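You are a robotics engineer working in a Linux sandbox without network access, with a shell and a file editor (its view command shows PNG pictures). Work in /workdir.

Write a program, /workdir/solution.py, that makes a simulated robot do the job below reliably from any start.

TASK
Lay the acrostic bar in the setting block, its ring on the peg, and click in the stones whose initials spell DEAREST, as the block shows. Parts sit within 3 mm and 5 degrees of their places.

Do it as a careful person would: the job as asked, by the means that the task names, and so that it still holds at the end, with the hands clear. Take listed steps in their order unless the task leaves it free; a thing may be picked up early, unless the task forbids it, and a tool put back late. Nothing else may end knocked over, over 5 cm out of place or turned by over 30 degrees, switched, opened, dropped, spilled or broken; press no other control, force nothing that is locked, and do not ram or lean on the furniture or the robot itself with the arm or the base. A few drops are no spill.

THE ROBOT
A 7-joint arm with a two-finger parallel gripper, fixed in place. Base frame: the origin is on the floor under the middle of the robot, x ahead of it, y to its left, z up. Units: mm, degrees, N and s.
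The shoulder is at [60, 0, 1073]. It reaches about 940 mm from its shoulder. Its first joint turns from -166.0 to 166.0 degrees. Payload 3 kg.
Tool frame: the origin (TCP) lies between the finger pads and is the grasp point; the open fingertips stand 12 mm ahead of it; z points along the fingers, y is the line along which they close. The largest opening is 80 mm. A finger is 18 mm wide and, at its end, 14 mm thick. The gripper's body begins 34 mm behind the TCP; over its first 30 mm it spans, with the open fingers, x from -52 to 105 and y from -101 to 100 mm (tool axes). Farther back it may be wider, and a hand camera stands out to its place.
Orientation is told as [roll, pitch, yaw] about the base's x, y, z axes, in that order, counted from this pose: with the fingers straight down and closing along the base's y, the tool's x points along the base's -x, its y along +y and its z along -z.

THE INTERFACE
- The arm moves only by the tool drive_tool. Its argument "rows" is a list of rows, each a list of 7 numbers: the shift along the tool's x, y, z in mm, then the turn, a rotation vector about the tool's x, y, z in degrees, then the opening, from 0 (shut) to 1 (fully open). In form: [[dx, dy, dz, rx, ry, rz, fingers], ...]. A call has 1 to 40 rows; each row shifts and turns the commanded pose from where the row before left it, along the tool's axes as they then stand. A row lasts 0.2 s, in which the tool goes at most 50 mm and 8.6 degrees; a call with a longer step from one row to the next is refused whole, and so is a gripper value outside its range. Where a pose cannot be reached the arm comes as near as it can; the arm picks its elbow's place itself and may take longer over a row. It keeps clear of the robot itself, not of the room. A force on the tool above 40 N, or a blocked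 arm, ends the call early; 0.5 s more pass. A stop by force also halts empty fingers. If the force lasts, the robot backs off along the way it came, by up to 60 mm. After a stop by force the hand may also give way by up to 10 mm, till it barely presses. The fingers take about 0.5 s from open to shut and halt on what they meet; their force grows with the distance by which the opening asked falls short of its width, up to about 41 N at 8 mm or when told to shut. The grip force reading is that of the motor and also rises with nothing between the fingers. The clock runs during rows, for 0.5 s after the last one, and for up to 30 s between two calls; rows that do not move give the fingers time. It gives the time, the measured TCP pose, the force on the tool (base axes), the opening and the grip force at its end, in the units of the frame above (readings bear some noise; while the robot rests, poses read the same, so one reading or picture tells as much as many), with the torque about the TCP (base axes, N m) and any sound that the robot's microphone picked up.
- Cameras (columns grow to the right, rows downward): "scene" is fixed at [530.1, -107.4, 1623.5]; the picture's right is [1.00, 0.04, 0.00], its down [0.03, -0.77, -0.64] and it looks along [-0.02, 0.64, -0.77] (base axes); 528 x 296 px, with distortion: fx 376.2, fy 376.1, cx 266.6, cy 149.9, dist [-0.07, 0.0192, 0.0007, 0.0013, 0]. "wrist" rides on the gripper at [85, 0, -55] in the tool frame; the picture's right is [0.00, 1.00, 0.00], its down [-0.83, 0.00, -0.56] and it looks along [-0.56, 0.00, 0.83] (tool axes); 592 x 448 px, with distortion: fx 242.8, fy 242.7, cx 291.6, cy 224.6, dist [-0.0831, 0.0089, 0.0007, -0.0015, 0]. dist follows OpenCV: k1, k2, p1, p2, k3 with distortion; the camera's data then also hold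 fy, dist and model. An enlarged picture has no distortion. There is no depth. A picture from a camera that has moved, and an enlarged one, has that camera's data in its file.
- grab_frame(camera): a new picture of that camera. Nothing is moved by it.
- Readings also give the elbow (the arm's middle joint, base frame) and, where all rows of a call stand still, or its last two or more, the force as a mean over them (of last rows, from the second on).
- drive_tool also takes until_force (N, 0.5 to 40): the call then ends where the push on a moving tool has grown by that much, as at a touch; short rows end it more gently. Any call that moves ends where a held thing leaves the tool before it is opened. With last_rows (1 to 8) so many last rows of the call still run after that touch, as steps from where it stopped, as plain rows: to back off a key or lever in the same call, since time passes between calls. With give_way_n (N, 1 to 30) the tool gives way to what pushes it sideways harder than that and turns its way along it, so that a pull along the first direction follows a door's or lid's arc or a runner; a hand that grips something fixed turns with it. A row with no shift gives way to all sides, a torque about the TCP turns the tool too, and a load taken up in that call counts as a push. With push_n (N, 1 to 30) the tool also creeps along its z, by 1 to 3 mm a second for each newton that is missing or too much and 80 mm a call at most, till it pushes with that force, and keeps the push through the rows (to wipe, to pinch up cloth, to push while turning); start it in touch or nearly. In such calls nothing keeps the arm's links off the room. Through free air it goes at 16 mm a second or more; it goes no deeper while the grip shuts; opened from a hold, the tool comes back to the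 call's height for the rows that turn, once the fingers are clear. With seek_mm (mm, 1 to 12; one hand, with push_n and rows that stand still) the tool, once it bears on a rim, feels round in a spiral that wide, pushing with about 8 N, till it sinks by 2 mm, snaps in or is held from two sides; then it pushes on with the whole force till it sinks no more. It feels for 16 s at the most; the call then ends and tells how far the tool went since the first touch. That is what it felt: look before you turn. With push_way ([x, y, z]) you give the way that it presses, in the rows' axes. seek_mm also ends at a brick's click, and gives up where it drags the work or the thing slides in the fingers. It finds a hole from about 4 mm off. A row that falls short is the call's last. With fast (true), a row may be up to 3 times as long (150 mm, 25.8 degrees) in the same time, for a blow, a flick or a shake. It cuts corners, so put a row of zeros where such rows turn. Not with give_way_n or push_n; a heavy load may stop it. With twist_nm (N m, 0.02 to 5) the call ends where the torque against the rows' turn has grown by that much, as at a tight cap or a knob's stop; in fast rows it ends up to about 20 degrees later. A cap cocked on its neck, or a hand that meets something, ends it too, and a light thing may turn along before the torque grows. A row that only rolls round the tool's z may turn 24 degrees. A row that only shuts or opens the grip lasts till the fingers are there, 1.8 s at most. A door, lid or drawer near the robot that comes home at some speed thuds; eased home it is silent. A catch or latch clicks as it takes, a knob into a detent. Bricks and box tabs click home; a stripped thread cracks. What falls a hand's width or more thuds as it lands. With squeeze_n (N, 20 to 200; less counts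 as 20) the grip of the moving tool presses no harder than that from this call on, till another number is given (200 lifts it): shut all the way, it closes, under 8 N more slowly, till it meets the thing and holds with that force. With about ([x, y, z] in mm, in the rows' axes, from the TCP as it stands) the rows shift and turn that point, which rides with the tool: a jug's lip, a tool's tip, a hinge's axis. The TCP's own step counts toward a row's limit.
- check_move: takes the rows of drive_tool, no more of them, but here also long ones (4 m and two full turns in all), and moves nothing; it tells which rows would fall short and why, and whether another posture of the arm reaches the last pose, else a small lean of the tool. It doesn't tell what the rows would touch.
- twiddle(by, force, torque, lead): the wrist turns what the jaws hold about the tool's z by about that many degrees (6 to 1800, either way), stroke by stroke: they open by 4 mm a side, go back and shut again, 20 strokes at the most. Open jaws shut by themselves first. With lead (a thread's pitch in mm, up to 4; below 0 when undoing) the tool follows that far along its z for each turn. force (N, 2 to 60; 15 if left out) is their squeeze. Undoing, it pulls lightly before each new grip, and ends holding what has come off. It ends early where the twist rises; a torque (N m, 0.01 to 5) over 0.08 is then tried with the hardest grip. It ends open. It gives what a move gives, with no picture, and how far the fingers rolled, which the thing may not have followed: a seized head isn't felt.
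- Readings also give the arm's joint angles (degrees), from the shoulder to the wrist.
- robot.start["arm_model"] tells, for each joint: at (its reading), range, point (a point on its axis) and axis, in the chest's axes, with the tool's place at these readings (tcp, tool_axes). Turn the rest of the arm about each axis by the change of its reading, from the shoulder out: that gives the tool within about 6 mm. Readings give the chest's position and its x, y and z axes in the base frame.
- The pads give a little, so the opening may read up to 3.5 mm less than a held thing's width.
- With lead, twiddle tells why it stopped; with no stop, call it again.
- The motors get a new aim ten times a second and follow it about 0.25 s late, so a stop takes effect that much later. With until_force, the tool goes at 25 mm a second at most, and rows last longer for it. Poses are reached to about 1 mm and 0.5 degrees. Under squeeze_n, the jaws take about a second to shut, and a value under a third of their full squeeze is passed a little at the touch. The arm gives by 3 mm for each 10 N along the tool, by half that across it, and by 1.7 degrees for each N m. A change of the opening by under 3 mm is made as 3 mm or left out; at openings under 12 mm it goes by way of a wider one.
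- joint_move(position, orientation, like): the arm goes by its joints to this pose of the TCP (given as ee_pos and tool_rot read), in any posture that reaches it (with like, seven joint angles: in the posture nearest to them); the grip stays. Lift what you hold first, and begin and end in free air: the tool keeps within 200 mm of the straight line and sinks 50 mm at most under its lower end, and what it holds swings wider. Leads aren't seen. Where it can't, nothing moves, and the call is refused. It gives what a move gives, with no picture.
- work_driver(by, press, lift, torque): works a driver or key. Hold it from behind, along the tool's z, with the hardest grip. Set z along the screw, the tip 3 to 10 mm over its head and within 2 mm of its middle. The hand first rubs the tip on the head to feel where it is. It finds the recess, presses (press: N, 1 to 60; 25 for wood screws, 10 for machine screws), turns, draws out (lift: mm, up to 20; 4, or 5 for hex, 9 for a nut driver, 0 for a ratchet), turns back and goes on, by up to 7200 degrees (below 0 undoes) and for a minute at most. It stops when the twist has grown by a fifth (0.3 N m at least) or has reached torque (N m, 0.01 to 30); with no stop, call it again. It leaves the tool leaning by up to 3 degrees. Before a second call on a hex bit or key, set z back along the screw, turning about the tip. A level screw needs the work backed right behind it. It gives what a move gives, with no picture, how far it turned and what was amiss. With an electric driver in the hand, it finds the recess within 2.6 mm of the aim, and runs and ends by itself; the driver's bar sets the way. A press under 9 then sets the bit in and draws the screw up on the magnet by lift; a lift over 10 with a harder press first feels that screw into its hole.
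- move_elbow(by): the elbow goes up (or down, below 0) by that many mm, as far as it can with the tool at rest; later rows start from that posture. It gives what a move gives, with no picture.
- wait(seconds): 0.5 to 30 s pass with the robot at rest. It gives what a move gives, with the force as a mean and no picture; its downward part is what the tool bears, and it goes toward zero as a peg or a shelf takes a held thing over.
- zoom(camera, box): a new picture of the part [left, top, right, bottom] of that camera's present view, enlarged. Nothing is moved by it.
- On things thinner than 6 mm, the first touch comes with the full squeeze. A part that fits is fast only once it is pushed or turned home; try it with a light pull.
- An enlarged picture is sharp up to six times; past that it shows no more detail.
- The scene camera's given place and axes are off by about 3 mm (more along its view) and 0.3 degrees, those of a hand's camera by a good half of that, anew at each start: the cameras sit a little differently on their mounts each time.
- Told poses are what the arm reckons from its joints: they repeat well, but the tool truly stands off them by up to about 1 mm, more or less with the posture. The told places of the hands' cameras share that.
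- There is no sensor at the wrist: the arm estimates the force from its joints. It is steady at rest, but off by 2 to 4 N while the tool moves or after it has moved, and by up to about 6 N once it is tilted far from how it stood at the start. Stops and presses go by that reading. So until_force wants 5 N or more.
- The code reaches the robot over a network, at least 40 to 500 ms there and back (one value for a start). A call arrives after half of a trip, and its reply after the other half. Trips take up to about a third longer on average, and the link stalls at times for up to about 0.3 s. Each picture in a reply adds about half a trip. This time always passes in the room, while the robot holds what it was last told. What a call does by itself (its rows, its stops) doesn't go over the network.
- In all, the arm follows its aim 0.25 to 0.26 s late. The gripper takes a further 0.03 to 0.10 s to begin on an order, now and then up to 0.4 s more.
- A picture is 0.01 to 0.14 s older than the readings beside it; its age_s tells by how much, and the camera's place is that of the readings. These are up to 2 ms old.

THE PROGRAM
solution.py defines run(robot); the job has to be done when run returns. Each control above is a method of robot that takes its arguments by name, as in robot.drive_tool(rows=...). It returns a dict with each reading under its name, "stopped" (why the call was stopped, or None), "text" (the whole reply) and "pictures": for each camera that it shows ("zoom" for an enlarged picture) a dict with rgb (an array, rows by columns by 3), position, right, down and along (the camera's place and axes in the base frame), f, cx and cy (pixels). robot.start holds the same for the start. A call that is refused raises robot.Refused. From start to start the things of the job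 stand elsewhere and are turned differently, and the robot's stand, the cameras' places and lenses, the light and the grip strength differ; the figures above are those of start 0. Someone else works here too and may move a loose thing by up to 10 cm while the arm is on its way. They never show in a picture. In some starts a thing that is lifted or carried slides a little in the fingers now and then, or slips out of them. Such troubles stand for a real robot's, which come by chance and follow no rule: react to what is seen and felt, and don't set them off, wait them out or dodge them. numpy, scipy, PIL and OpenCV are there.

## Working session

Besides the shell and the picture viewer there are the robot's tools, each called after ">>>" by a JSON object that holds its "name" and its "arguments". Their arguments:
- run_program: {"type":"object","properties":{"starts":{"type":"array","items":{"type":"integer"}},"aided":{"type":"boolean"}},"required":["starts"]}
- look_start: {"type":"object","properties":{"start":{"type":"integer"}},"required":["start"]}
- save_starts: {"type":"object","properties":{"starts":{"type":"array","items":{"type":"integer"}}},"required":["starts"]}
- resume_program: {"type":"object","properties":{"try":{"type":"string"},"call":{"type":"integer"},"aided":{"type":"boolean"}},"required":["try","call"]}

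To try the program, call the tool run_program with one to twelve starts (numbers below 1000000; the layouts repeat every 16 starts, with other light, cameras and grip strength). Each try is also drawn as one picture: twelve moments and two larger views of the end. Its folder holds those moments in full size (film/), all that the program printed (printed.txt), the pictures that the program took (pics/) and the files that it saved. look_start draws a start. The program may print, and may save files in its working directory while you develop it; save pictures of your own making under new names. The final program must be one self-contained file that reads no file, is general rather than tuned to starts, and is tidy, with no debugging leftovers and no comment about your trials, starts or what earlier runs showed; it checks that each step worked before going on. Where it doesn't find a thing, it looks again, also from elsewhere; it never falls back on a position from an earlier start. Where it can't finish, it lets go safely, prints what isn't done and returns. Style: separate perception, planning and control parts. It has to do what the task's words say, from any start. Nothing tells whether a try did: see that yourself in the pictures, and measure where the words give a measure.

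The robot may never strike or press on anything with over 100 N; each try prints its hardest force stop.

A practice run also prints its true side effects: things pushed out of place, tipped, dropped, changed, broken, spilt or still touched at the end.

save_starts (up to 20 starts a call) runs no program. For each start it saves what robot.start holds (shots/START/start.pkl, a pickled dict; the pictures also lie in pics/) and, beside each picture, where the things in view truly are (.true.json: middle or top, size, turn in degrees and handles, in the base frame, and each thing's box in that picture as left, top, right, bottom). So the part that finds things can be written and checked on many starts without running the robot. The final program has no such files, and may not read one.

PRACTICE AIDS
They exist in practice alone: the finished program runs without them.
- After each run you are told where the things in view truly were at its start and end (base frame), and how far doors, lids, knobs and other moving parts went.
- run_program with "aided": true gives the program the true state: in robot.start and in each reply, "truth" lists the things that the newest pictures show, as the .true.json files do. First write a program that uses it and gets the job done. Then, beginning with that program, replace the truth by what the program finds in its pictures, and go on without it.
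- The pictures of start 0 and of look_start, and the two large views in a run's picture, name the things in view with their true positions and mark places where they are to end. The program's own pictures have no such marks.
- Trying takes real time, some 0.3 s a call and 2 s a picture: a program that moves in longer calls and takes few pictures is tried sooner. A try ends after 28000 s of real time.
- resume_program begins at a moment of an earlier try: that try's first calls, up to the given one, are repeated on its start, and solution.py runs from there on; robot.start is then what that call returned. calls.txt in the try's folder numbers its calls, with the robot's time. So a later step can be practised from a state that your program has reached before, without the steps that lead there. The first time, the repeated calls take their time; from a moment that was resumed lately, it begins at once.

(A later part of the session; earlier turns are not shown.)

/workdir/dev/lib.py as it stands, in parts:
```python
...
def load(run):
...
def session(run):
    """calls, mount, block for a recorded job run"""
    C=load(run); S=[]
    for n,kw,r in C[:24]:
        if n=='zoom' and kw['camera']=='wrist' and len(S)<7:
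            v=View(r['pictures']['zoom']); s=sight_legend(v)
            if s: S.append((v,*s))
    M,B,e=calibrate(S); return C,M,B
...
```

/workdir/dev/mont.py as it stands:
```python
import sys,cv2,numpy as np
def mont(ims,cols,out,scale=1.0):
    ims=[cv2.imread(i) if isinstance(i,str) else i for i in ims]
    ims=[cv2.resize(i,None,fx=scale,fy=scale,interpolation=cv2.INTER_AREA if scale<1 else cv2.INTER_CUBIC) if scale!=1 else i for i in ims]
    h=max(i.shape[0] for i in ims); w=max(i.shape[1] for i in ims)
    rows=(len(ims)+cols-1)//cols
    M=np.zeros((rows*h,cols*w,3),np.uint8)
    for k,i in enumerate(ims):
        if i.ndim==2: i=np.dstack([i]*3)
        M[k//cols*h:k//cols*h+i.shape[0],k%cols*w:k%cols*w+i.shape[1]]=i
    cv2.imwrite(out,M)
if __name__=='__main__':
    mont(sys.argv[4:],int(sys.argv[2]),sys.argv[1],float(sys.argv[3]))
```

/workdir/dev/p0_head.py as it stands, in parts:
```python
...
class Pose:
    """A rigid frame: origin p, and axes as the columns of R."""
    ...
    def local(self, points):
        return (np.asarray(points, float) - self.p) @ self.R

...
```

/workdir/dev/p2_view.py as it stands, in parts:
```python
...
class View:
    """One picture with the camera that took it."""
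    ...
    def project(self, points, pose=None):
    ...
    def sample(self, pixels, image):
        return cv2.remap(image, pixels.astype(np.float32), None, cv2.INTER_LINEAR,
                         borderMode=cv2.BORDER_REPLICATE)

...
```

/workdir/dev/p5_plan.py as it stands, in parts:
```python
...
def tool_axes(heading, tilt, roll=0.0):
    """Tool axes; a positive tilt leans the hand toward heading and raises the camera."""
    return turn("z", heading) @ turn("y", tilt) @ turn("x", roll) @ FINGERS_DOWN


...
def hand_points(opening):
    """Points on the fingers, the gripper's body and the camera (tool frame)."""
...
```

View /workdir/runs/013_start199/film.png

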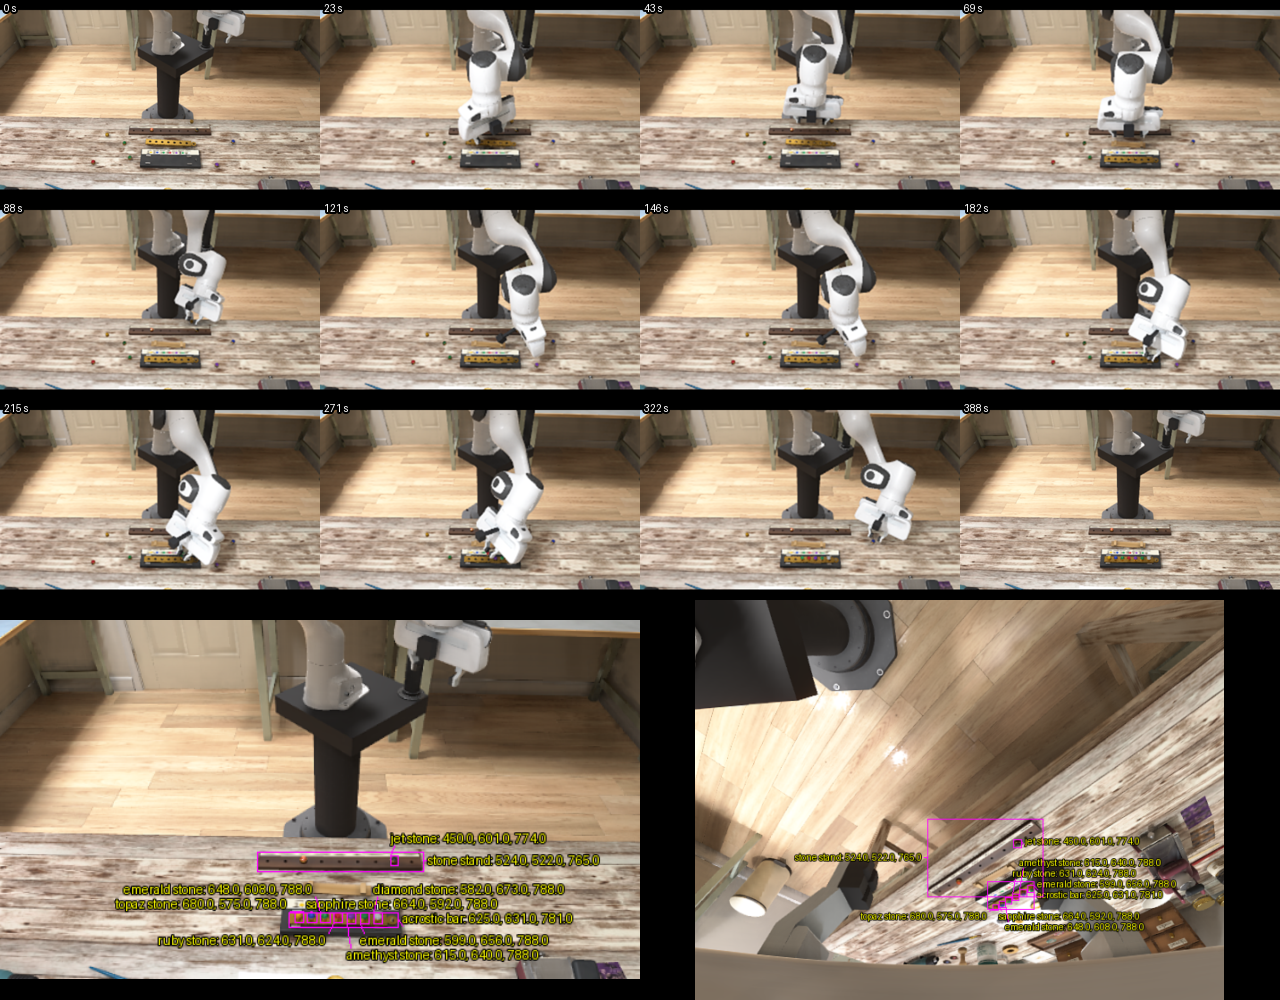

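```bash
cd /workdir/dev; cat p2_view.py p3_block.py p4_things.py
```

```text
# ======================================================================
# Perception: pictures and edge fitting
# ======================================================================

EDGE_STEP = 0.03    # a step of this share of the brightness counts as half an edge


class View:
    """One picture with the camera that took it."""

    def __init__(self, picture, mount=IDENTITY):
        self.rgb = np.ascontiguousarray(picture["rgb"], np.uint8)
        axes = np.stack([picture[k] for k in ("right", "down", "along")], 1).astype(float)
        self.told = Pose(np.array(picture["position"], float), axes)
        self.pose = self.told @ mount
        self.focal = np.array([picture["f"], picture.get("fy", picture["f"])], float)
        self.centre = np.array([picture["cx"], picture["cy"]], float)
        self.dist = np.array(picture.get("dist", np.zeros(5)), float)
        self.size = np.array(self.rgb.shape[1::-1])

    def project(self, points, pose=None):
        local = (pose or self.pose).local(points)
        flat = np.clip(local[..., :2] / np.maximum(local[..., 2:], 1e-3), -2.2, 2.2)
        if self.dist.any():
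            k1, k2, p1, p2, k3 = self.dist
            x, y = flat[..., 0], flat[..., 1]
            r = x * x + y * y
            gain = 1 + r * (k1 + r * (k2 + r * k3))
            flat = np.stack([x * gain + 2 * p1 * x * y + p2 * (r + 2 * x * x),
                             y * gain + 2 * p2 * x * y + p1 * (r + 2 * y * y)], -1)
        return flat * self.focal + self.centre

    def rays(self, pixels):
        flat = (np.asarray(pixels, float) - self.centre) / self.focal
        if self.dist.any():
            flat = cv2.undistortPoints(flat.reshape(-1, 1, 2), np.eye(3), self.dist).reshape(flat.shape)
        return unit(np.concatenate([flat, np.ones_like(flat[..., :1])], -1) @ self.pose.R.T)

    def at_height(self, pixels, z):
        rays = self.rays(pixels)
        return self.pose.p + rays * (z - self.pose.p[2]) / rays[..., 2:]

    def scale(self, points):
        """Pixels per mm at these points."""
        return self.focal[0] / np.maximum(self.pose.local(points)[..., 2], 1.0)

    def holds(self, pixels, margin=1.0):
        return ((pixels >= margin) & (pixels <= self.size - 1 - margin)).all(-1)

    def sample(self, pixels, image):
        return cv2.remap(image, pixels.astype(np.float32), None, cv2.INTER_LINEAR,
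                         borderMode=cv2.BORDER_REPLICATE)

    @cached_property
    def smooth(self):
        return cv2.GaussianBlur(self.rgb.astype(np.float32), (0, 0), 1.0)

    @cached_property
    def opponent(self):
        """Brightness and two colour differences, in which edges are sought."""
        return self.smooth @ np.float32([[1 / 3, 1, 0], [1 / 3, -1, 1], [1 / 3, 0, -1]])

    @cached_property
    def features(self):
        """Log brightness, redness and yellowness; the last two without the colour cast."""
        r, g, b = np.moveaxis(np.log(self.smooth + 10.0), -1, 0)
        features = np.stack([(r + g + b) / 3, r - g, g - b], -1)
        usual = np.median(features[::4, ::4, 1:].reshape(-1, 2), axis=0)
        features[..., 1:] -= 0.7 * np.clip(usual, -0.1, 0.2)
        return features

    @cached_property
    def gold(self):
        """Near 1 on gold, near 0 on wood, steel and paper."""
        redness, yellowness = self.features[..., 1], self.features[..., 2]
        return np.clip((yellowness - redness - 0.12) / 0.25, 0, 1) * (redness > -0.2)

    @cached_property
    def edge_maps(self):
        """For each of eight directions, how clearly a sharp edge faces that way."""
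        fine, broad = self.opponent, cv2.GaussianBlur(self.opponent, (0, 0), 3.0)
        gx, gy = (cv2.Sobel(fine - broad, cv2.CV_32F, *d) / 4 for d in ((1, 0), (0, 1)))
        along, across = (gx * gx - gy * gy).sum(2), 2 * (gx * gy).sum(2)
        energy = np.hypot(along, across) + 1e-6
        strength = energy / (energy + (EDGE_STEP * (broad[..., 0] + 25)) ** 2)
        return [strength * np.maximum((along * math.cos(a) + across * math.sin(a)) / energy, 0) ** 2
                for a in np.arange(8) * np.pi / 4]


def edge_pixels(view, points, tangents):
    """Where model edges fall in a picture, with their normals there."""
    pixels = view.project(points)
    along = unit(view.project(points + 0.1 * tangents) - pixels)
    return pixels, along[:, ::-1] * (1, -1)


def find_edges(view, points, tangents, reach):
    """Searches across model edges for the nearest sharp step in the picture.

    Returns the pixels found, the normals searched along, and each step's strength (0 to 1).
    """
    pixels, normals = edge_pixels(view, points, tangents)
    span = max(2.0, reach * float(np.median(view.scale(points))))
    steps = np.arange(-math.ceil(span) - 5, math.ceil(span) + 5.1, 0.5)
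    lines = pixels[:, None] + steps[:, None] * normals[:, None]
    sideways = normals[:, None, ::-1] * (1.5, -1.5)
    profile = sum(view.sample(lines + k * sideways, view.opponent) for k in (-1, 0, 1)) / 3
    fine = np.linalg.norm(profile[:, 12:-8] - profile[:, 8:-12], axis=2)
    broad = np.linalg.norm(profile[:, 20:] - profile[:, :-20], axis=2) / 5
    sharp = np.maximum(fine - broad, 0) / (profile[:, 10:-10, 0] + 25)
    steps = steps[10:-10]
    merit = np.sqrt(sharp) * np.exp(-0.5 * (steps / span) ** 2)
    merit[:, 1:-1] *= (fine[:, 1:-1] >= fine[:, 2:]) & (fine[:, 1:-1] >= fine[:, :-2])
    rows, best = np.arange(len(points)), 1 + merit[:, 1:-1].argmax(1)
    before, peak, after = (fine[rows, best + k] for k in (-1, 0, 1))
    offset = steps[best] + np.clip(0.25 * (after - before) / (2 * peak - before - after + 1e-6), -0.5, 0.5)
    strength = sharp[rows, best] ** 2 * (merit[rows, best] > 0)
    strength = strength / (strength + EDGE_STEP ** 2) * view.holds(pixels, 4)
    return pixels + offset[:, None] * normals, normals, strength


def slide_to_edges(view, edges_from, poses, span, gold_from=None):
    """Slides each guessed pose level, by up to span, to where its edges fit best.

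    gold_from(eye) may give model points that should look golden.
    Returns (score, pose) pairs, the best first.
    """
    scale = float(view.scale(poses[0].p))
    stride = max(1, round(0.35 * scale))
    reach = stride * math.ceil(span * scale / stride)
    slack = np.ones((2 * stride - 1, 2 * stride - 1), np.uint8)
    maps = [cv2.GaussianBlur(cv2.dilate(m, slack), (0, 0), 0.7 * stride) for m in view.edge_maps]
    maps = [np.pad(m, reach) for m in maps + [view.gold]]

    def summed(pixels, layers):
        total = np.zeros((2 * reach // stride + 1,) * 2, np.float32)
        shown = view.holds(pixels)
        for (u, v), layer in zip(np.rint(pixels[shown]).astype(int), layers[shown]):
            total += maps[layer][v:v + 2 * reach + 1:stride, u:u + 2 * reach + 1:stride]
        return total / max(len(pixels), 1)

    results = []
    for pose in poses:
        eye = pose.local(view.pose.p)
        points, tangents = edges_from(eye)
        pixels, normals = edge_pixels(view, pose(points), tangents @ pose.R.T)
        score = summed(pixels, np.rint(np.arctan2(normals[:, 1], normals[:, 0]) * 8 / np.pi).astype(int) % 8)
        if gold_from:
            pixels = view.project(pose(gold_from(eye)))
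            score += 0.3 * summed(pixels, np.full(len(pixels), 8))
        v, u = np.unravel_index(score.argmax(), score.shape)
        middle = view.project(pose.p) + stride * np.array([u, v]) - reach
        results.append((float(score.max()), Pose(view.at_height(middle, pose.p[2]), pose.R)))
    return sorted(results, key=lambda result: -result[0])


def fit_edges(views, edges_from, pose, prior=None, reaches=(1.5, 1.0, 0.6, 0.4, 0.4)):
    """Moves a model till its edges lie on those in the pictures.

    edges_from(eye) gives the model's edges as seen from eye; prior(pose) gives further
    residuals in mm. Returns the pose and the share of the edges that the pictures bear out.
    """
    support = 0.0
    for reach in reaches:
        matches = []
        for view in views:
            points, tangents = edges_from(pose.local(view.pose.p))
            placed = pose(points)
            matches.append((view, points, view.scale(placed), view.holds(view.project(placed), 4),
                            *find_edges(view, placed, tangents @ pose.R.T, reach)))

        def misfit(trial):
            return np.concatenate([((view.project(trial(points)) - found) * normals).sum(1) / scale
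                                   for view, points, scale, _, found, normals, _ in matches]
                                  + [prior(trial) if prior else []])

        strength = np.concatenate([m[-1] for m in matches])
        error = misfit(pose)
        slope = np.stack([(misfit(pose.nudged(d)) - error) / 0.01 for d in 0.01 * np.eye(6)], 1)
        step, weight, count = np.zeros(6), np.ones(len(error)), len(strength)
        for _ in range(6):
            left = (error + slope @ step)[:count]
            weight[:count] = strength / (1 + (left / (0.4 * reach)) ** 2) ** 2
            normal = slope.T @ (slope * weight[:, None]) + np.diag([0.02] * 3 + [0.002] * 3)
            step = -np.linalg.solve(normal, slope.T @ (error * weight))
        pose = pose.nudged(step)
        shown = sum(m[3].sum() for m in matches)
        support = float((strength * np.exp(-(left / 0.3) ** 2)).sum() / max(shown, 0.3 * count))
    return pose, support


# ======================================================================
# Perception: colours, the setting block, the hand camera's mount
# ======================================================================

# Direction of each colour in the plane of redness and yellowness.
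HUES = {"ruby": -8.0, "coral": 30.0, "topaz": 78.0, "emerald": 155.0, "sapphire": -112.0, "amethyst": -56.0}


def hue_and_chroma(features):
    redness, yellowness = features[..., 1], features[..., 2]
    return np.degrees(np.arctan2(yellowness, redness)), np.hypot(redness, yellowness)


def blobs(mask, least_area):
    """Centres and areas of the connected parts of a mask."""
    _, _, stats, centres = cv2.connectedComponentsWithStats(mask.astype(np.uint8))
    keep = stats[1:, cv2.CC_STAT_AREA] >= least_area
    return centres[1:][keep], stats[1:, cv2.CC_STAT_AREA][keep]


def find_legend(view):
    """The block's pose from the row of coloured dots on its legend, or None."""
    hue, chroma = hue_and_chroma(view.features)
    below = view.pose.p[2] - 1.0
    spots = {}
    for name in set(WORD[1:]):
        centres, _ = blobs((chroma > 0.4) & (abs(wrap(hue - HUES[name])) < 24), 6)
        if not len(centres):
            return None
        centres = centres[view.rays(centres)[:, 2] < -0.2]
        spots[name] = view.at_height(centres, below)[:, :2] - view.pose.p[:2]
    if min(map(len, spots.values())) == 0:
        return None
    best, least = None, 1.5
    for first, second in itertools.permutations(spots["emerald"], 2):
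        depth = 3 * PITCH / np.linalg.norm(second - first)
        if not 60 < depth < 1500:
            continue
        row = []
        for i, name in enumerate(WORD[1:]):
            gaps = np.linalg.norm(spots[name] - (first + (second - first) * i / 3), axis=1)
            row.append(spots[name][gaps.argmin()])
        row = np.array(row)
        slope, middle = np.polyfit(ROW[1:, 0], row, 1)
        depth = 1 / np.linalg.norm(slope)
        error = np.linalg.norm(row - middle - ROW[1:, :1] * slope, axis=1).max() * depth
        if error < least:
            least, best = error, level_pose(view.pose.p + depth * np.append(middle, -1), bearing(slope))
    return best


def stays_level(weight):
    return lambda pose: weight * pose.axis[:2]


def turned_like(known):
    """A prior that keeps a fit's z axis and, more loosely, its height."""
    return lambda pose: np.append(200 * (pose.axis - known.axis), 0.5 * (pose.p[2] - known.p[2]))


def placed_like(known):
    """A prior that lets a fit shift a little, mostly level."""
    return lambda pose: np.append(200 * (pose.R - known.R).ravel(), (1.0, 1.0, 3.0) * (pose.p - known.p))


def sight_legend(view):
    """Pixels of the legend's dots in a close view, to a fraction of a pixel, or None."""
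    block = find_legend(view)
    if block is None:
        return None
    block, support = fit_edges([view], legend_edges, block, stays_level(30.0), (1.0, 0.6, 0.4, 0.4))
    return (block, view.project(block(ROW[1:]))) if support > 0.5 else None


def calibrate(sightings):
    """The hand camera's true mount and the block's pose, from sightings of the legend.

    Returns them with the remaining misfit in mm.
    """
    _, guess, _ = sightings[0]

    def unpack(x):
        return IDENTITY.nudged(x[:6]), level_pose(guess.p + x[6:9], guess.yaw + x[9])

    def misfit(x):
        mount, block = unpack(x)
        dots = block(ROW[1:])
        errors = [(view.project(dots, view.told @ mount) - pixels) / view.scale(dots)[:, None]
                  for view, _, pixels in sightings]
        return np.concatenate([np.ravel(errors), 0.15 * x[:3], 1.5 * x[3:6]])

    fit = least_squares(misfit, np.zeros(10), loss="soft_l1", f_scale=0.5)
    return *unpack(fit.x), float(np.sqrt(np.mean(fit.fun[:-6] ** 2)))


# ======================================================================
# Perception: the bar, the stand and the stones
# ======================================================================

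def inside(pose, half, points, margin=0.0):
    """Which points lie over a rectangle."""
    return (abs(pose.local(points)[..., :2]) <= np.add(half, margin)).all(-1)


def top_view(views, layer_of, middle, z, ignore=()):
    """Lays the pictures onto a level plane, in cells of 2 mm.

    Returns the mean of layer_of(view) and the cells' places; ignore holds rectangles to blank.
    """
    steps = np.arange(-500.0, 500.0, 2.0)
    x, y = np.meshgrid(middle[0] + steps, middle[1] + steps)
    cells = np.stack([x, y, np.full_like(x, z)], -1)
    total, count = np.zeros(x.shape, np.float32), np.zeros(x.shape, np.float32)
    for view in views:
        pixels = view.project(cells)
        shown = view.holds(pixels)
        total += shown * view.sample(pixels, layer_of(view))
        count += shown
    for pose, half in ignore:
        total[inside(pose, half, cells, 6.0)] = 0
    return total / np.maximum(count, 1), cells


def best_match(layer, cells, pattern, radius, yaws):
    """Where and at which yaw pattern(x, y) agrees best with a top view: (agreement, pose)."""
    steps = np.arange(-radius, radius + 1, 2.0)
    offsets = np.stack(np.meshgrid(steps, steps), -1)
    best = (-np.inf, None)
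    for yaw in yaws:
        kernel = pattern(*np.moveaxis(offsets @ turn("z", yaw)[:2, :2], -1, 0)).astype(np.float32)
        score = cv2.filter2D(layer, -1, kernel, borderType=cv2.BORDER_CONSTANT)
        if score.max() > best[0]:
            best = float(score.max()), level_pose(cells.reshape(-1, 3)[score.argmax()], yaw)
    return best


def contrast(light, dark):
    return light / light.sum() - dark / dark.sum()


def spot_bar(views, block):
    """The rough middle and direction of the golden bar, or None."""
    def pattern(x, y):
        return contrast((abs(x) < 92) & (abs(y) < 12),
                        (abs(x) < 112) & (abs(y) < 24) & ((abs(x) > 98) | (abs(y) > 14)))

    layer, cells = top_view(views, lambda view: view.gold, block.p, block.p[2] - 2)
    score, pose = best_match(layer, cells, pattern, 116, np.arange(0, 180, 3.0))
    return pose if score > 0.25 else None


def find_bar(view, rough, heights, filled):
    """The bar's pose in a close view, given its rough middle and direction: (pose, support)."""
    def edges(eye):
        return bar_edges(eye, filled)

    guesses = [level_pose((*rough.p[:2], z), rough.yaw + flip + swing).nudged((9.0, 0, 0, 0, pitch, 0))
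               for z in heights for flip in (0, 180) for swing in (-3, -1.5, 0, 1.5, 3) for pitch in (-6, 0, 6)]
    slid = slide_to_edges(view, edges, guesses, 16.0)
    return max((fit_edges([view], edges, pose, stays_level(8.0), (2.5, 1.5, 1.0, 0.6, 0.4, 0.4))
                for _, pose in slid[:5]), key=lambda fit: fit[1])


def refit_bar(view, bar, filled, prior=None):
    """The bar's pose in a view, starting from nearly the right one: (pose, support)."""
    return fit_edges([view], lambda eye: bar_edges(eye, filled), bar, prior, (2.0, 1.5, 1.0, 0.6, 0.4, 0.4))


def find_held_bar(view, tool, expected, filled):
    """The pose, in the tool's frame, of the bar between the fingers: (pose, support)."""
    def between_pads(pose):
        return 100 * (tool.R.T @ pose.R)[1, ::2]

    guesses = [tool @ Pose(np.array([x, 0.0, 0.0]), turn("y", swing)) @ expected
               for x in (0, -3, 3, -6, 6) for swing in (0, -3, 3, -6, 6, -10, 10, -15, 15)]
    slid = slide_to_edges(view, lambda eye: bar_edges(eye, filled), guesses, 2.0)
    pose, support = max((refit_bar(view, guess, filled, between_pads) for _, guess in slid[:4]),
                        key=lambda fit: fit[1])
    return tool.inverse() @ pose, support


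def lies_in_bed(bar, block):
    """Whether the bar lies flat between the block's guides with its ring on the peg."""
    ends = np.array([RING, (BAR_HALF[0], 0.0, 0.0)])
    off = block.local(bar(ends)) - BAR_ON_BLOCK(ends)
    return bool((abs(off) < (1.8, 1.8, 1.8)).all()) and angle_between(bar.axis, block.axis) < 4.5


def find_stand(views, block, bar):
    """The pose of the dark stone stand with its light name strip, or None."""
    def pattern(x, y):
        along = abs(x) < STAND_HALF[0]
        strip = along & (y > STAND_STRIP[0]) & (y < STAND_STRIP[1])
        wood = along & (y > STAND_STRIP[1] + 1) & (y < STAND_HALF[1])
        behind = along & (y > STAND_HALF[1] + 6) & (y < STAND_HALF[1] + 20)
        ends = (abs(x) > STAND_HALF[0] + 2) & (abs(x) < STAND_HALF[0] + 14) & (abs(y) < STAND_HALF[1])
        return contrast(strip, wood) + contrast(behind, wood) + 0.5 * contrast(ends, wood)

    def brightness(view):
        return np.clip(view.features[..., 0] - np.median(view.features[..., 0]), -0.5, 0.2)

    z = block.p[2] - BLOCK_HEIGHT + STAND_HEIGHT
    known = [(block.nudged((*BLOCK_MIDDLE, 0, 0, 0, 0)), BLOCK_HALF), (bar, (105.0, 12.0))]
    layer, cells = top_view(views, brightness, block.p, z, known)
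    score, pose = best_match(layer, cells, pattern, 182, np.arange(0, 360, 2.0))
    pose, support = fit_edges(views, stand_edges, pose, lambda p: np.append(200 * p.axis[:2], 10 * (p.p[2] - z)),
                              (4.0, 3.0, 2.0, 1.5, 1.0))
    P('stand', block.local(pose.p), wrap(pose.yaw - block.yaw), score, support)  #D
    return level_pose(pose.p, pose.yaw) if score > 0.6 and support > 0.15 else None


def gem_by_colour(features):
    """The kind of gem with these colours, or None if they are not vivid."""
    hue, chroma = hue_and_chroma(np.median(features, axis=0))
    return min(HUES, key=lambda name: abs(wrap(hue - HUES[name]))) if chroma > 0.35 else None


def spot_stones(view, z, golden, painted):
    """Golden or vivid patches of a stone's size: a list of (place, likely kind or None).

    golden and painted hold the corners of known things whose gold or colours mean nothing.
    """
    def outside(things):
        mask = np.ones(view.gold.shape, np.uint8)
        for corners in things:
            cv2.fillConvexPoly(mask, cv2.convexHull(np.rint(view.project(corners)).astype(np.int32)), 0)
        return mask > 0

    hue, chroma = hue_and_chroma(view.features)
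    gem = (chroma > 0.45) & ((abs(wrap(hue - 60)) > 50) | ((chroma > 0.8) & (hue < 45))) & outside(painted)
    mask = gem | ((view.gold > 0.5) & outside(golden) & outside(painted))
    gap = round(4 * float(view.scale(view.at_height(view.size / 2, z))))
    joined_up = cv2.morphologyEx(mask.astype(np.uint8), cv2.MORPH_CLOSE, np.ones((gap, gap), np.uint8))
    count, labels = cv2.connectedComponents(joined_up)
    found = []
    for label in range(1, count):
        part = (labels == label) & mask
        if part.sum() < 12:
            continue
        middle, sides, _ = cv2.minAreaRect(cv2.findNonZero(part.astype(np.uint8)))
        if not view.holds(np.array(middle), 0.6 * max(sides)) or view.rays(middle)[2] > -0.3:
            continue
        place = view.at_height(middle, z)
        scale = view.scale(place)
        if 8 * scale < max(sides) < 40 * scale and part.sum() > 12 * scale ** 2:
            coloured = (part & gem).sum() > 25 * scale ** 2
            found.append((place, gem_by_colour(view.features[part & gem]) if coloured else None))
    return found


def stone_at(p, lean, toward):
    return Pose(np.array(p, float), turn("z", toward) @ turn("y", lean))


def metal_look(view, pose):
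    """From 0 to 1: how much the cup of a stone at this pose looks like gold, and not like topaz."""
    points = stone_metal(pose.local(view.pose.p))
    if not len(points):
        return 0.0
    pixels = view.project(pose(points))[None]
    topaz = np.clip((view.sample(pixels, view.features)[..., 2] - 0.85) / 0.25, 0, 1)
    return min(1.0, view.sample(pixels, view.gold).mean() / 0.4) * (1.0 - float(topaz.mean()))


def gem_kind(view, pose):
    """The kind of the stone at this pose, or None if too little of its gem shows."""
    points = stone_gem(pose.local(view.pose.p))
    if len(points) < 20:
        return None
    colours = view.sample(view.project(pose(points))[None], view.features)[0]
    shade = np.median(colours[:, 0]) - np.median(view.features[..., 0])
    return gem_by_colour(colours) or ("diamond" if shade > -0.4 else "jet")


def fit_stone(view, guesses, prior, span):
    """The best of the guessed stone poses, refined: (pose, merit from 0 to 1)."""
    slid = [guess for _, guess in slide_to_edges(view, stone_edges, guesses, span, stone_metal)]
    best_by_lean = {round(guess.lean / 30): guess for guess in reversed(slid[4:])}
    fits = [fit_edges([view], stone_edges, guess, prior) for guess in slid[:4] + list(best_by_lean.values())]
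    return max(((pose, support * (0.5 + 0.5 * metal_look(view, pose))) for pose, support in fits),
               key=lambda fit: fit[1])


def find_stone(view, place, grounds, span):
    """The pose of the stone that lies near place on a top at one of these heights: (pose, merit)."""
    def on(ground):
        middle = view.at_height(view.project(place), ground + 8.5)
        guesses = [stone_at((*middle[:2], ground + resting_height(lean)), lean, toward)
                   for lean in RESTING_LEANS for toward in (range(0, 360, 20) if 0 < lean < 180 else (0,))]
        return fit_stone(view, guesses, lambda p: [0.7 * (p.p[2] - ground - resting_height(p.lean))], span)

    return max(map(on, grounds), key=lambda fit: fit[1])


def find_held_stone(view, tool, expected):
    """The pose, in the tool's frame, of the stone between the fingers: (pose, merit)."""
    def between_pads(pose):
        held = tool.inverse() @ pose
        return np.append((0.4, 2.0, 0.4) * (held.p - expected.p), 60 * held.axis[1])

    guesses = [tool @ Pose(expected.p, turn("y", swing) @ expected.R) for swing in range(-60, 61, 10)]
    unmoved = fit_stone(view, [tool @ expected], between_pads, 1.5)
    moved = fit_stone(view, guesses, between_pads, 7.0)
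    pose, merit = moved if moved[1] > unmoved[1] + 0.05 else unmoved
    return tool.inverse() @ pose, merit


def find_set_stone(view, seat):
    """The pose of the stone that should stand at seat: (pose, merit)."""
    return fit_stone(view, [level_pose(seat, 0)], lambda p: 0.5 * (p.p - seat), 2.0)
```

```bash
cd /workdir; python3 - <<'E'
import glob,re,numpy as np,ast
S={k:[] for k in ['bar local','held','set?','check bar','bar held','bar hover','study bar','bed view','calib','entered']}
for f in sorted(glob.glob('runs/01[13]_*/out.txt')):
    for l in open(f):
        for k in S:
            if l.startswith(k+' '):
                r=l[len(k)+1:]
                r=re.sub(r"\('.*$","",r).replace('None','')
                toks=re.findall(r'\[\[.*?\]\]|\[.*?\]|\S+',r)
                S[k].append((f,[ast.literal_eval(t) for t in toks]))
def q(n,v): print(n,len(v),np.round(np.percentile(v,[0,2,10,50,90,98,100]),2))
q('bar local support',[t[1] for f,t in S['bar local']])
q('bar local shift',[np.linalg.norm(t[0]) for f,t in S['bar local']])
q('held merit',[t[3] for f,t in S['held']])
q('set merit',[t[2] for f,t in S['set?']])
q('set dz',[t[0][2] for f,t in S['set?']])
q('set dxy',[np.hypot(*t[0][:2]) for f,t in S['set?']])
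q('check bar',[t[2] for f,t in S['check bar']])
q('check bar off',[abs(np.array(t[0])).max() for f,t in S['check bar']])
q('bar held',[t[3] for f,t in S['bar held']])
q('bar hover',[t[3] for f,t in S['bar hover']])
q('study bar',[t[3] for f,t in S['study bar']])
q('bed view',[t[0] for f,t in S['bed view']])
q('calib',[t[4] for f,t in S['calib']])
q('entered z',[t[0][2] for f,t in S['entered']])
q('entered xy',[np.hypot(*t[0][:2]) for f,t in S['entered']])
E
grep -h '^measure' runs/01[13]_*/out.txt | python3 -c "
import sys,re,numpy as np
v=[float(re.search(r'\] \S+ \S+ (\S+)',l).group(1)) for l in sys.stdin]
print(len(v),np.histogram(v,np.arange(0,1.01,.05))[0])"
ls shots | head -50; python3 - <<'E'
import json,glob
names={}
for f in glob.glob('/workdir/shots/*/pics/*.true.json')+glob.glob('/workdir/shots/*/*.true.json'):
    d=json.load(open(f))
    T=d if isinstance(d,list) else d.get('things',d.get('truth',[]))
    for t in T: names[t['name']]=names.get(t['name'],0)+1
print(names)
E
```

```text
bar local support 90 [0.25 0.32 0.4  0.5  0.6  0.63 0.65]
bar local shift 90 [0.05 0.06 0.11 0.29 0.53 0.66 0.97]
held merit 91 [0.34 0.4  0.47 0.57 0.7  0.73 0.76]
set merit 90 [0.53 0.55 0.57 0.67 0.76 0.78 0.82]
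set dz 90 [0.04 0.05 0.11 0.28 0.58 0.69 0.81]
set dxy 90 [0.04 0.05 0.13 0.37 0.67 1.08 1.62]
check bar 31 [0.71 0.72 0.74 0.77 0.84 0.88 0.89]
check bar off 31 [0.65 0.7  0.79 1.19 1.88 2.06 2.13]
bar held 26 [0.5  0.52 0.6  0.68 0.72 0.73 0.73]
bar hover 14 [0.51 0.54 0.63 0.7  0.76 0.79 0.8 ]
study bar 14 [0.72 0.73 0.74 0.77 0.8  0.81 0.81]
bed view 31 [0.6  0.6  0.61 0.77 0.87 0.93 0.93]
calib 13 [0.05 0.06 0.09 0.11 0.16 0.21 0.22]
entered z 90 [0.25 0.97 1.18 1.63 2.05 2.34 2.86]
entered xy 90 [0.02 0.08 0.18 0.47 0.93 1.21 1.26]
316 [  1   1   5   7   2   0   1   6   4   1   3   7   9  43  68 101  52   5
   0   0]
0
1
10
1000
1001
1002
1003
1004
1005
1006
1007
11
12
13
14
15
16
17
2
22
28
3
31
38
4
44
47
5
500006
54
6
63
7
8
9
999999
{'acrostic bar': 72, 'sapphire stone': 72, 'emerald stone': 144, 'ruby stone': 72, 'topaz stone': 72, 'diamond stone': 72, 'amethyst stone': 72, 'jet stone': 48, 'stone stand': 48, 'coral stone': 50, 'bar rest': 38, 'setting block': 24}
```

```bash
cd /workdir/dev; cat lib.py lay.py b4.py sub.py; cat L.py | head -40
```

```text
import pickle,time,glob,os,sys
from mont import mont
for _f in sorted(glob.glob('/workdir/dev/p[0-6]*.py')): exec(open(_f).read())
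def load(run):
    d='/workdir/runs/'+run; out=[]
    with open(d+'/calls.pkl','rb') as f:
        while True:
            try: n,kw,r=pickle.load(f)
            except EOFError: break
            for v in r.get('pictures',{}).values(): v['rgb']=cv2.imdecode(v['rgb'],1)
            out.append((n,kw,r))
    return out
def draw(v,pose,edges,k=2,half=110,centre=None):
    P,T=edges(pose.local(v.pose.p)); uv=v.project(pose(P)); c=(v.project(pose.p) if centre is None else centre).astype(int)
    im=cv2.resize(cv2.getRectSubPix(v.rgb,(2*half+1,2*half+1),(float(c[0]),float(c[1]))),None,fx=k,fy=k,interpolation=cv2.INTER_CUBIC)
    for p in uv: cv2.circle(im,tuple(int(q) for q in np.round((p-c+half+0.5)*k-0.5)),1,(0,255,255),-1)
    return im[:,:,::-1]
import re,ast
def session(run):
    """calls, mount, block for a recorded job run"""
    C=load(run); S=[]
    for n,kw,r in C[:24]:
        if n=='zoom' and kw['camera']=='wrist' and len(S)<7:
            v=View(r['pictures']['zoom']); s=sight_legend(v)
            if s: S.append((v,*s))
    M,B,e=calibrate(S); return C,M,B
def tagged(run,tag):
    """(call number of the last zoom, line) for log lines starting with tag"""
    out=[];last=None
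    for l in open('/workdir/runs/'+run+'/out.txt'):
        m=re.match(r' #(\d+) zoom',l)
        if m: last=int(m.group(1))
        elif l.startswith(tag): out.append((last,l.strip()))
    return out
def vec(l,k=0): return np.array(ast.literal_eval(re.findall(r'\[[^\[\]]*\]',l)[k]))
def toolpose(C,i):
    while 'ee_pos' not in C[i][2]: i-=1
    r=C[i][2]; ro,ti,he=r['tool_rot']; return Pose(np.array(r['ee_pos'],float),tool_axes(he,ti,ro))
def P(*a): print(*[np.round(x, 2).tolist() if isinstance(x, np.ndarray) else round(x, 2) if isinstance(x, float) else x for x in a])
import json,glob
from lib import *
def truth(s):
    T={}
    for d in os.listdir('/workdir/shots'):
      if int(d)%16==s:
        for f in glob.glob(f'/workdir/shots/{d}/pics/*.true.json'):
          for t in json.load(open(f))['things']: T[(t['name'],tuple(t['centre']))]=t
    return list(T.values())
def bench_of(s):
    T=truth(s); g=lambda n:[t for t in T if t['name']==n]
    b=g('setting block')[0]; 
    blk=level_pose((*b['centre'][:2],778),b['yaw']).nudged((-BLOCK_MIDDLE[0],-BLOCK_MIDDLE[1],0,0,0,0))
    B=Bench(blk)
    r=g('acrostic bar')[0]; B.bar=level_pose((*r['centre'][:2],777),r['yaw']).nudged((9,0,0,0,0,0))
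    B.rest=level_pose((*B.bar.p[:2],771),r['yaw'])
    st=g('stone stand'); B.stand=level_pose((*st[0]['centre'][:2],770),st[0]['yaw']) if st else None
    B.stones=[Stone(level_pose(np.array(t['centre']),0),t['name'].split()[0],True) for t in T if t['name'].endswith(' stone')]
    return B,T
if __name__=='__main__':
  for s in range(16):
    try: B,T=bench_of(s)
    except IndexError: print(s,[t['name'] for t in truth(s)]); continue
    seats=[(B.block@BAR_ON_BLOCK)(r) for r in ROW]
    print(s,'blk',B.block.p[:2].round(),'yaw',round(B.block.yaw),'out',round(outward(B.block.p)),'rad',[int(np.hypot(*(p-SHOULDER)[:2])) for p in (seats[0],seats[3],seats[6])],'bar',B.block.local(B.bar.p)[:2].round(),round(wrap(B.bar.yaw-B.block.yaw)))
    print('   ',[(t['name'][:3],*B.block.local(t['centre'])[:2].round().astype(int).tolist(),int(np.hypot(*(t['centre']-SHOULDER)[:2])),t['tilt']) for t in T if t['name'].endswith(' stone')])
from lib import *
run=sys.argv[1]
C,M,B=session(run)
i=tagged(run,'survey')[0][0]
Z=[k for k in range(i+1) if C[k][0]=='zoom'][-8:]
views=[View(C[k][2]['pictures']['zoom'],M) for k in Z]
bar=spot_bar(views,B)
def brightness(view):
    return np.clip(view.features[..., 0] - np.median(view.features[..., 0]), -0.8, 0.2)
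z=B.p[2]-8
layer,cells=top_view(views,brightness,B.p,z,[(B.nudged((*BLOCK_MIDDLE,0,0,0,0)),BLOCK_HALF),(bar,(105.,12.))])
st=find_stand(views,B,bar); print(B.local(st.p),wrap(st.yaw-B.yaw))
im=np.clip((layer+0.8)*255,0,255).astype(np.uint8)[::-1]
rgb=np.dstack([top_view(views,lambda v:v.smooth[...,c].copy(),B.p,z)[0] for c in (2,1,0)]).astype(np.uint8)[::-1]
mont([im,rgb],2,'/workdir/tmp/m.png',1.5)
def sub(f,a,b):
    s=open('/workdir/dev/'+f).read(); assert s.count(a)==1,(f,a,s.count(a)); open('/workdir/dev/'+f,'w').write(s.replace(a,b))
def between(f,a,b,new):
    s=open('/workdir/dev/'+f).read(); i=s.index(a); j=s.index(b,i) if b else len(s); open('/workdir/dev/'+f,'w').write(s[:i]+new+s[j:])
#!/usr/bin/env python3
"""L.py run first last : compact log between call numbers"""
import sys,re
run,a,b=sys.argv[1],int(sys.argv[2]),int(sys.argv[3]); n=0
for l in open(f'/workdir/runs/{run}/out.txt'):
    m=re.match(r' #(\d+) ',l)
    if m: n=int(m.group(1))
    if a<=n<=b:
        l=re.sub(r"'stops so far[^']*',? ?",'',l); l=re.sub(r"the force on the tool changed.*got",'touch',l); l=re.sub(r"the force on the tool passed.*one",'LIMIT',l)
        l=l.replace("{'until_force': ","uf").replace('.0}','').replace(', ',' ').replace('stopped in ','').replace('; the commanded pose is now the measured one','')
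        print(l.rstrip()[:190])
```

```bash
cd /workdir; grep -H '^check bar' runs/01[13]_*/out.txt | sed 's#runs/##; s#/out.txt:check bar##' | cut -c1-150
```

```text
011_start179 [[-0.1, 0.56, -1.43], [-0.12, -0.08, -0.25]] 0.4 0.82 ('acros', [695.0, 559.0, 781.0], 0, -45.0)
011_start179 [[-0.07, 0.47, -0.96], [-0.07, 0.99, -1.08]] 0.06 0.76 ('acros', [695.0, 560.0, 781.0], 0, -45.0)
011_start179 [[-0.3, 0.54, -1.24], [-0.31, 0.95, -0.97]] 0.1 0.73 ('acros', [695.0, 560.0, 781.0], 0, -45.0)
011_start181 [[-0.37, -0.69, -0.48], [-0.37, 0.46, -0.94]] 0.14 0.8 ('acros', [589.0, 453.0, 781.0], 0, -45.0)
011_start181 [[-0.26, -0.65, -0.2], [-0.26, 0.74, -1.19]] 0.36 0.76 ('acros', [590.0, 453.0, 781.0], 0, -45.0)
011_start183 [[-0.03, -0.84, 0.29], [-0.03, 0.31, -0.72]] 0.56 0.81 ('acros', [625.0, 630.0, 781.0], 0, -45.0)
011_start183 [[-0.65, -0.86, 0.09], [-0.65, 0.36, -0.75]] 0.96 0.71 ('acros', [625.0, 631.0, 781.0], 0, -45.0)
011_start184 [[0.27, -0.3, -0.46], [0.27, 0.15, -0.86]] 0.14 0.77 ('acros', [554.0, 629.0, 781.0], 0, -45.0)
011_start184 [[0.43, -1.31, 0.57], [0.42, 1.24, -2.13]] 0.89 0.74 ('acros', [554.0, 630.0, 781.0], 0, -45.0)
011_start184 [[-0.7, -0.26, -0.75], [-0.71, 0.6, 0.07]] 1.36 0.84 ('acros', [554.0, 630.0, 781.0], 0, -45.0)
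011_start189 [[-0.03, 0.32, -0.79], [-0.03, 0.45, -0.49]] 0.43 0.77 ('acros', [519.0, 594.0, 781.0], 0, -45.0)
011_start189 [[0.09, -1.16, -0.1], [0.08, 1.29, -1.41]] 0.55 0.78 ('acros', [519.0, 594.0, 781.0], 0, -45.0)
011_start191 [[-0.03, -0.45, -0.84], [-0.03, 0.12, -0.89]] 0.31 0.74 ('acros', [554.0, 559.0, 781.0], 0, -45.0)
011_start191 [[0.92, -0.74, -0.04], [0.93, 0.48, -1.64]] 0.55 0.77 ('acros', [554.0, 559.0, 781.0], 0, -45.0)
013_start194 [[-0.2, -0.02, -0.74], [-0.2, 0.52, -0.69]] 0.29 0.76 ('acros', [660.0, 524.0, 781.0], 0, -45.0)
013_start194 [[-0.07, -0.52, 0.1], [-0.07, 1.27, -1.5]] 0.71 0.76 ('acros', [660.0, 524.0, 781.0], 0, -45.0)
013_start196 [[0.33, -1.26, 0.14], [0.33, -0.21, -1.08]] 0.43 0.77 ('acros', [483.0, 558.0, 781.0], 0, -45.0)
013_start196 [[-0.38, -1.07, 0.35], [-0.38, 0.96, -1.59]] 0.68 0.74 ('acros', [483.0, 560.0, 781.0], 0, -45.0)
013_start199 [[-0.27, 0.47, -0.58], [-0.27, 0.76, -0.97]] 0.22 0.78 ('acros', [625.0, 630.0, 781.0], 0, -45.0)
013_start199 [[-0.31, -0.84, 0.22], [-0.31, 1.67, -1.88]] 0.67 0.75 ('acros', [625.0, 631.0, 781.0], 0, -45.0)
013_start199 [[-0.45, -0.09, -0.04], [-0.44, 0.18, -1.4]] 1.75 0.89 ('acros', [625.0, 631.0, 781.0], 0, -45.0)
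013_start201 [[-0.46, -0.23, -0.38], [-0.45, 0.45, -1.21]] 0.28 0.75 ('acros', [625.0, 559.0, 781.0], 0, -45.0)
013_start201 [[-0.18, -1.12, 0.48], [-0.19, 1.09, -2.01]] 0.8 0.77 ('acros', [625.0, 559.0, 781.0], 0, -45.0)
013_start201 [[-0.71, -0.16, -0.57], [-0.7, 0.4, -0.86]] 0.77 0.88 ('acros', [625.0, 559.0, 781.0], 0, -45.0)
013_start202 [[0.43, -0.18, -0.27], [0.44, 0.59, -0.95]] 0.22 0.77 ('acros', [555.0, 488.0, 781.0], 0, -45.0)
013_start202 [[0.14, -0.99, 0.41], [0.13, 1.22, -1.9]] 0.73 0.76 ('acros', [554.0, 489.0, 781.0], 0, -45.0)
013_start202 [[-0.49, -0.44, -0.07], [-0.48, 0.6, -0.65]] 0.68 0.88 ('acros', [554.0, 489.0, 781.0], 0, -45.0)
013_start203 [[0.21, 0.16, -0.9], [0.2, 0.68, -0.74]] 0.18 0.78 ('acros', [661.0, 524.0, 781.0], 0, -45.0)
013_start203 [[0.46, -0.94, -0.49], [0.46, 0.76, -1.24]] 0.23 0.76 ('acros', [660.0, 523.0, 781.0], 0, -45.0)
013_start206 [[0.26, -0.01, -0.0], [0.27, 0.85, -1.08]] 0.36 0.76 ('acros', [555.0, 559.0, 781.0], 0, -45.0)
013_start206 [[-0.19, -1.14, 0.64], [-0.2, 1.39, -1.8]] 0.78 0.78 ('acros', [554.0, 560.0, 781.0], 0, -45.0)
```

```bash
cd /workdir/dev; cat > b6.py <<'E'
from lib import *
ims=[]
for run in sorted(glob.glob('/workdir/runs/01[013]_*/calls.pkl')):
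    run=run.split('/')[-2]; s=int(run.split('start')[1])
    if s%16 in [k for k,_ in ims]: continue
    try: C,M,B=session(run)
    except Exception as e: print(run,e); continue
    v=View(C[0][2]['pictures']['scene'])
    xs=np.arange(-450,450,2.5); ys=np.arange(380,-220,-2.5)
    X,Y=np.meshgrid(xs,ys); cells=B(np.stack([X,Y,np.full_like(X,-18)],-1))
    im=v.sample(v.project(cells),v.rgb).copy()
    for y in (90,160): cv2.line(im,(0,int((380-y)/2.5)),(400,int((380-y)/2.5)),(255,0,0),1)
    cv2.putText(im,str(s),(5,230),0,0.6,(0,0,255),2)
    ims.append((s%16,im[:,:,::-1]))
ims.sort(key=lambda t:t[0]); print([k for k,_ in ims])
mont([i for _,i in ims],4,'/workdir/tmp/m.png',1.0)
E
python3 b6.py
```

```text
[1, 2, 3, 4, 5, 6, 7, 8, 9, 10, 11, 12, 13, 14, 15]
```

View /workdir/tmp/m.png

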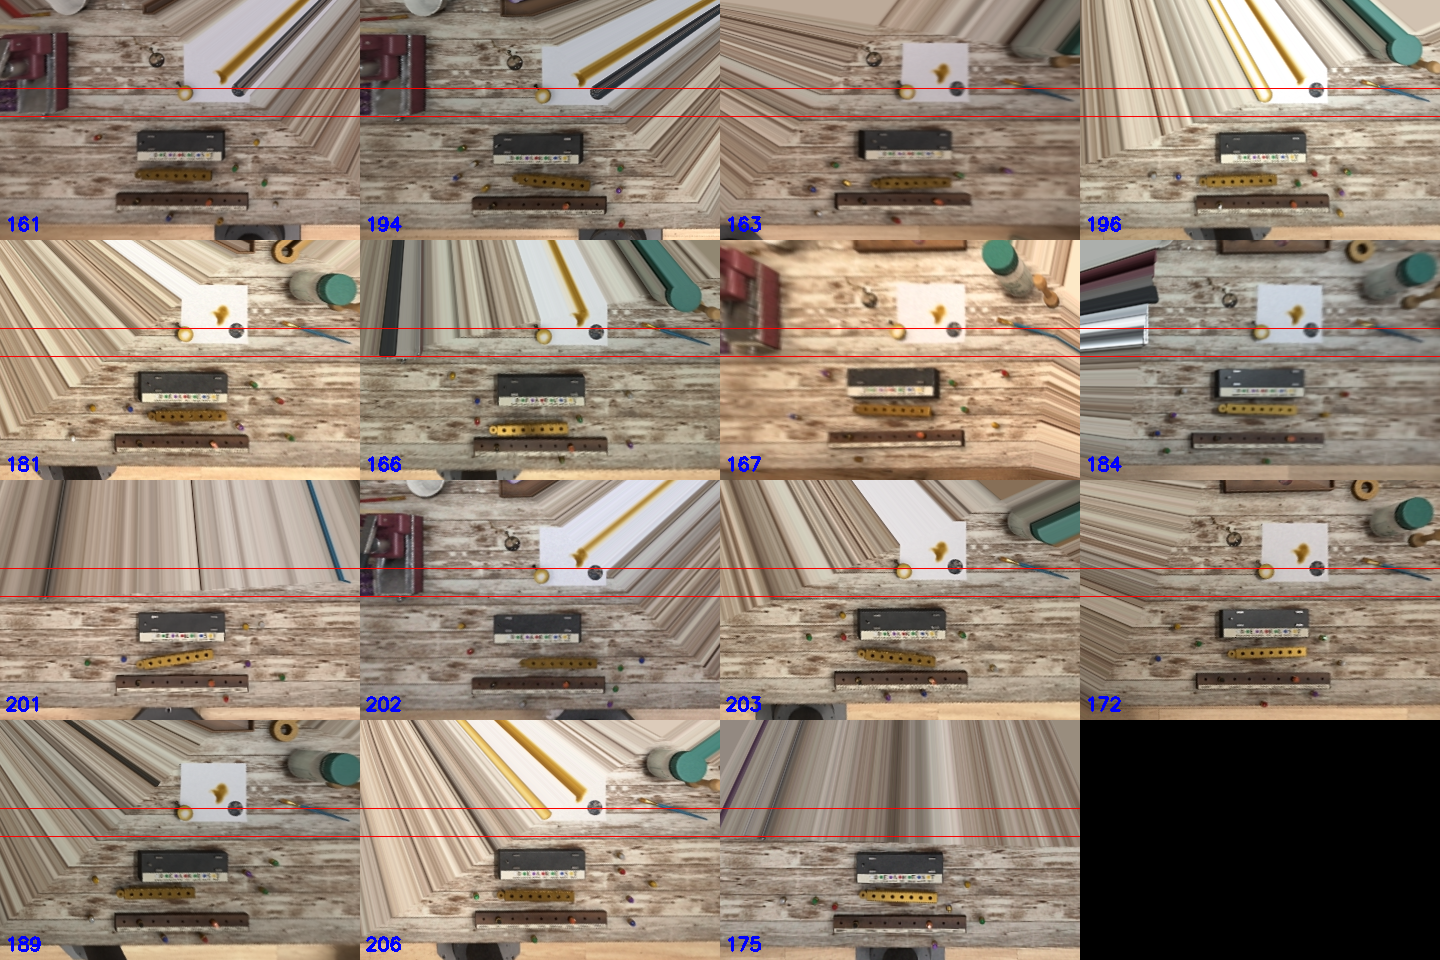

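```bash
cd /workdir/dev; cat > b7.py <<'E'
from lib import *
ims=[]
for run in ['010_start161','013_start202','010_start167','011_start184']:
    try: C,M,B=session(run)
    except Exception as e: print(run,e); continue
    v=View(C[0][2]['pictures']['scene'])
    c=v.project(B((-340,190,30)))
    k=5; half=55
    im=cv2.resize(cv2.getRectSubPix(v.rgb,(2*half+1,2*half+1),(float(c[0]),float(c[1]))),None,fx=k,fy=k,interpolation=cv2.INTER_CUBIC)
    for h,col in ((0,(0,255,0)),(60,(255,255,0)),(120,(255,0,0))):
        q=v.project(B(np.array([(-285,100,h-18),(-285,290,h-18),(-420,290,h-18),(-420,100,h-18)],float)))
        cv2.polylines(im,[np.round((q-c+half+0.5)*k).astype(np.int32)],True,col,1)
    ims.append(im[:,:,::-1])
mont(ims,2,'/workdir/tmp/m.png',1.0)
# hand's nearest approach to the corner region
for f in sorted(glob.glob('/workdir/runs/01[13]_*/calls.pkl')):
    run=f.split('/')[-2]; C,M,B=session(run); low=999
    for n,kw,r in C:
        if 'ee_pos' in r:
            ro,ti,he=r['tool_rot']; T=Pose(np.array(r['ee_pos'],float),tool_axes(he,ti,ro)); p=B.local(T(hand_points(80.)))
            m=(p[:,0]<-270)&(p[:,1]>80)
            if m.any(): low=min(low,p[m,2].min()+18)
    print(run,round(low))
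E
python3 b7.py
```

```text
011_start179 257
011_start181 999
011_start183 999
011_start184 999
011_start189 999
011_start191 999
013_start194 999
013_start196 999
013_start199 999
013_start201 255
013_start202 49
013_start203 999
013_start206 999
```

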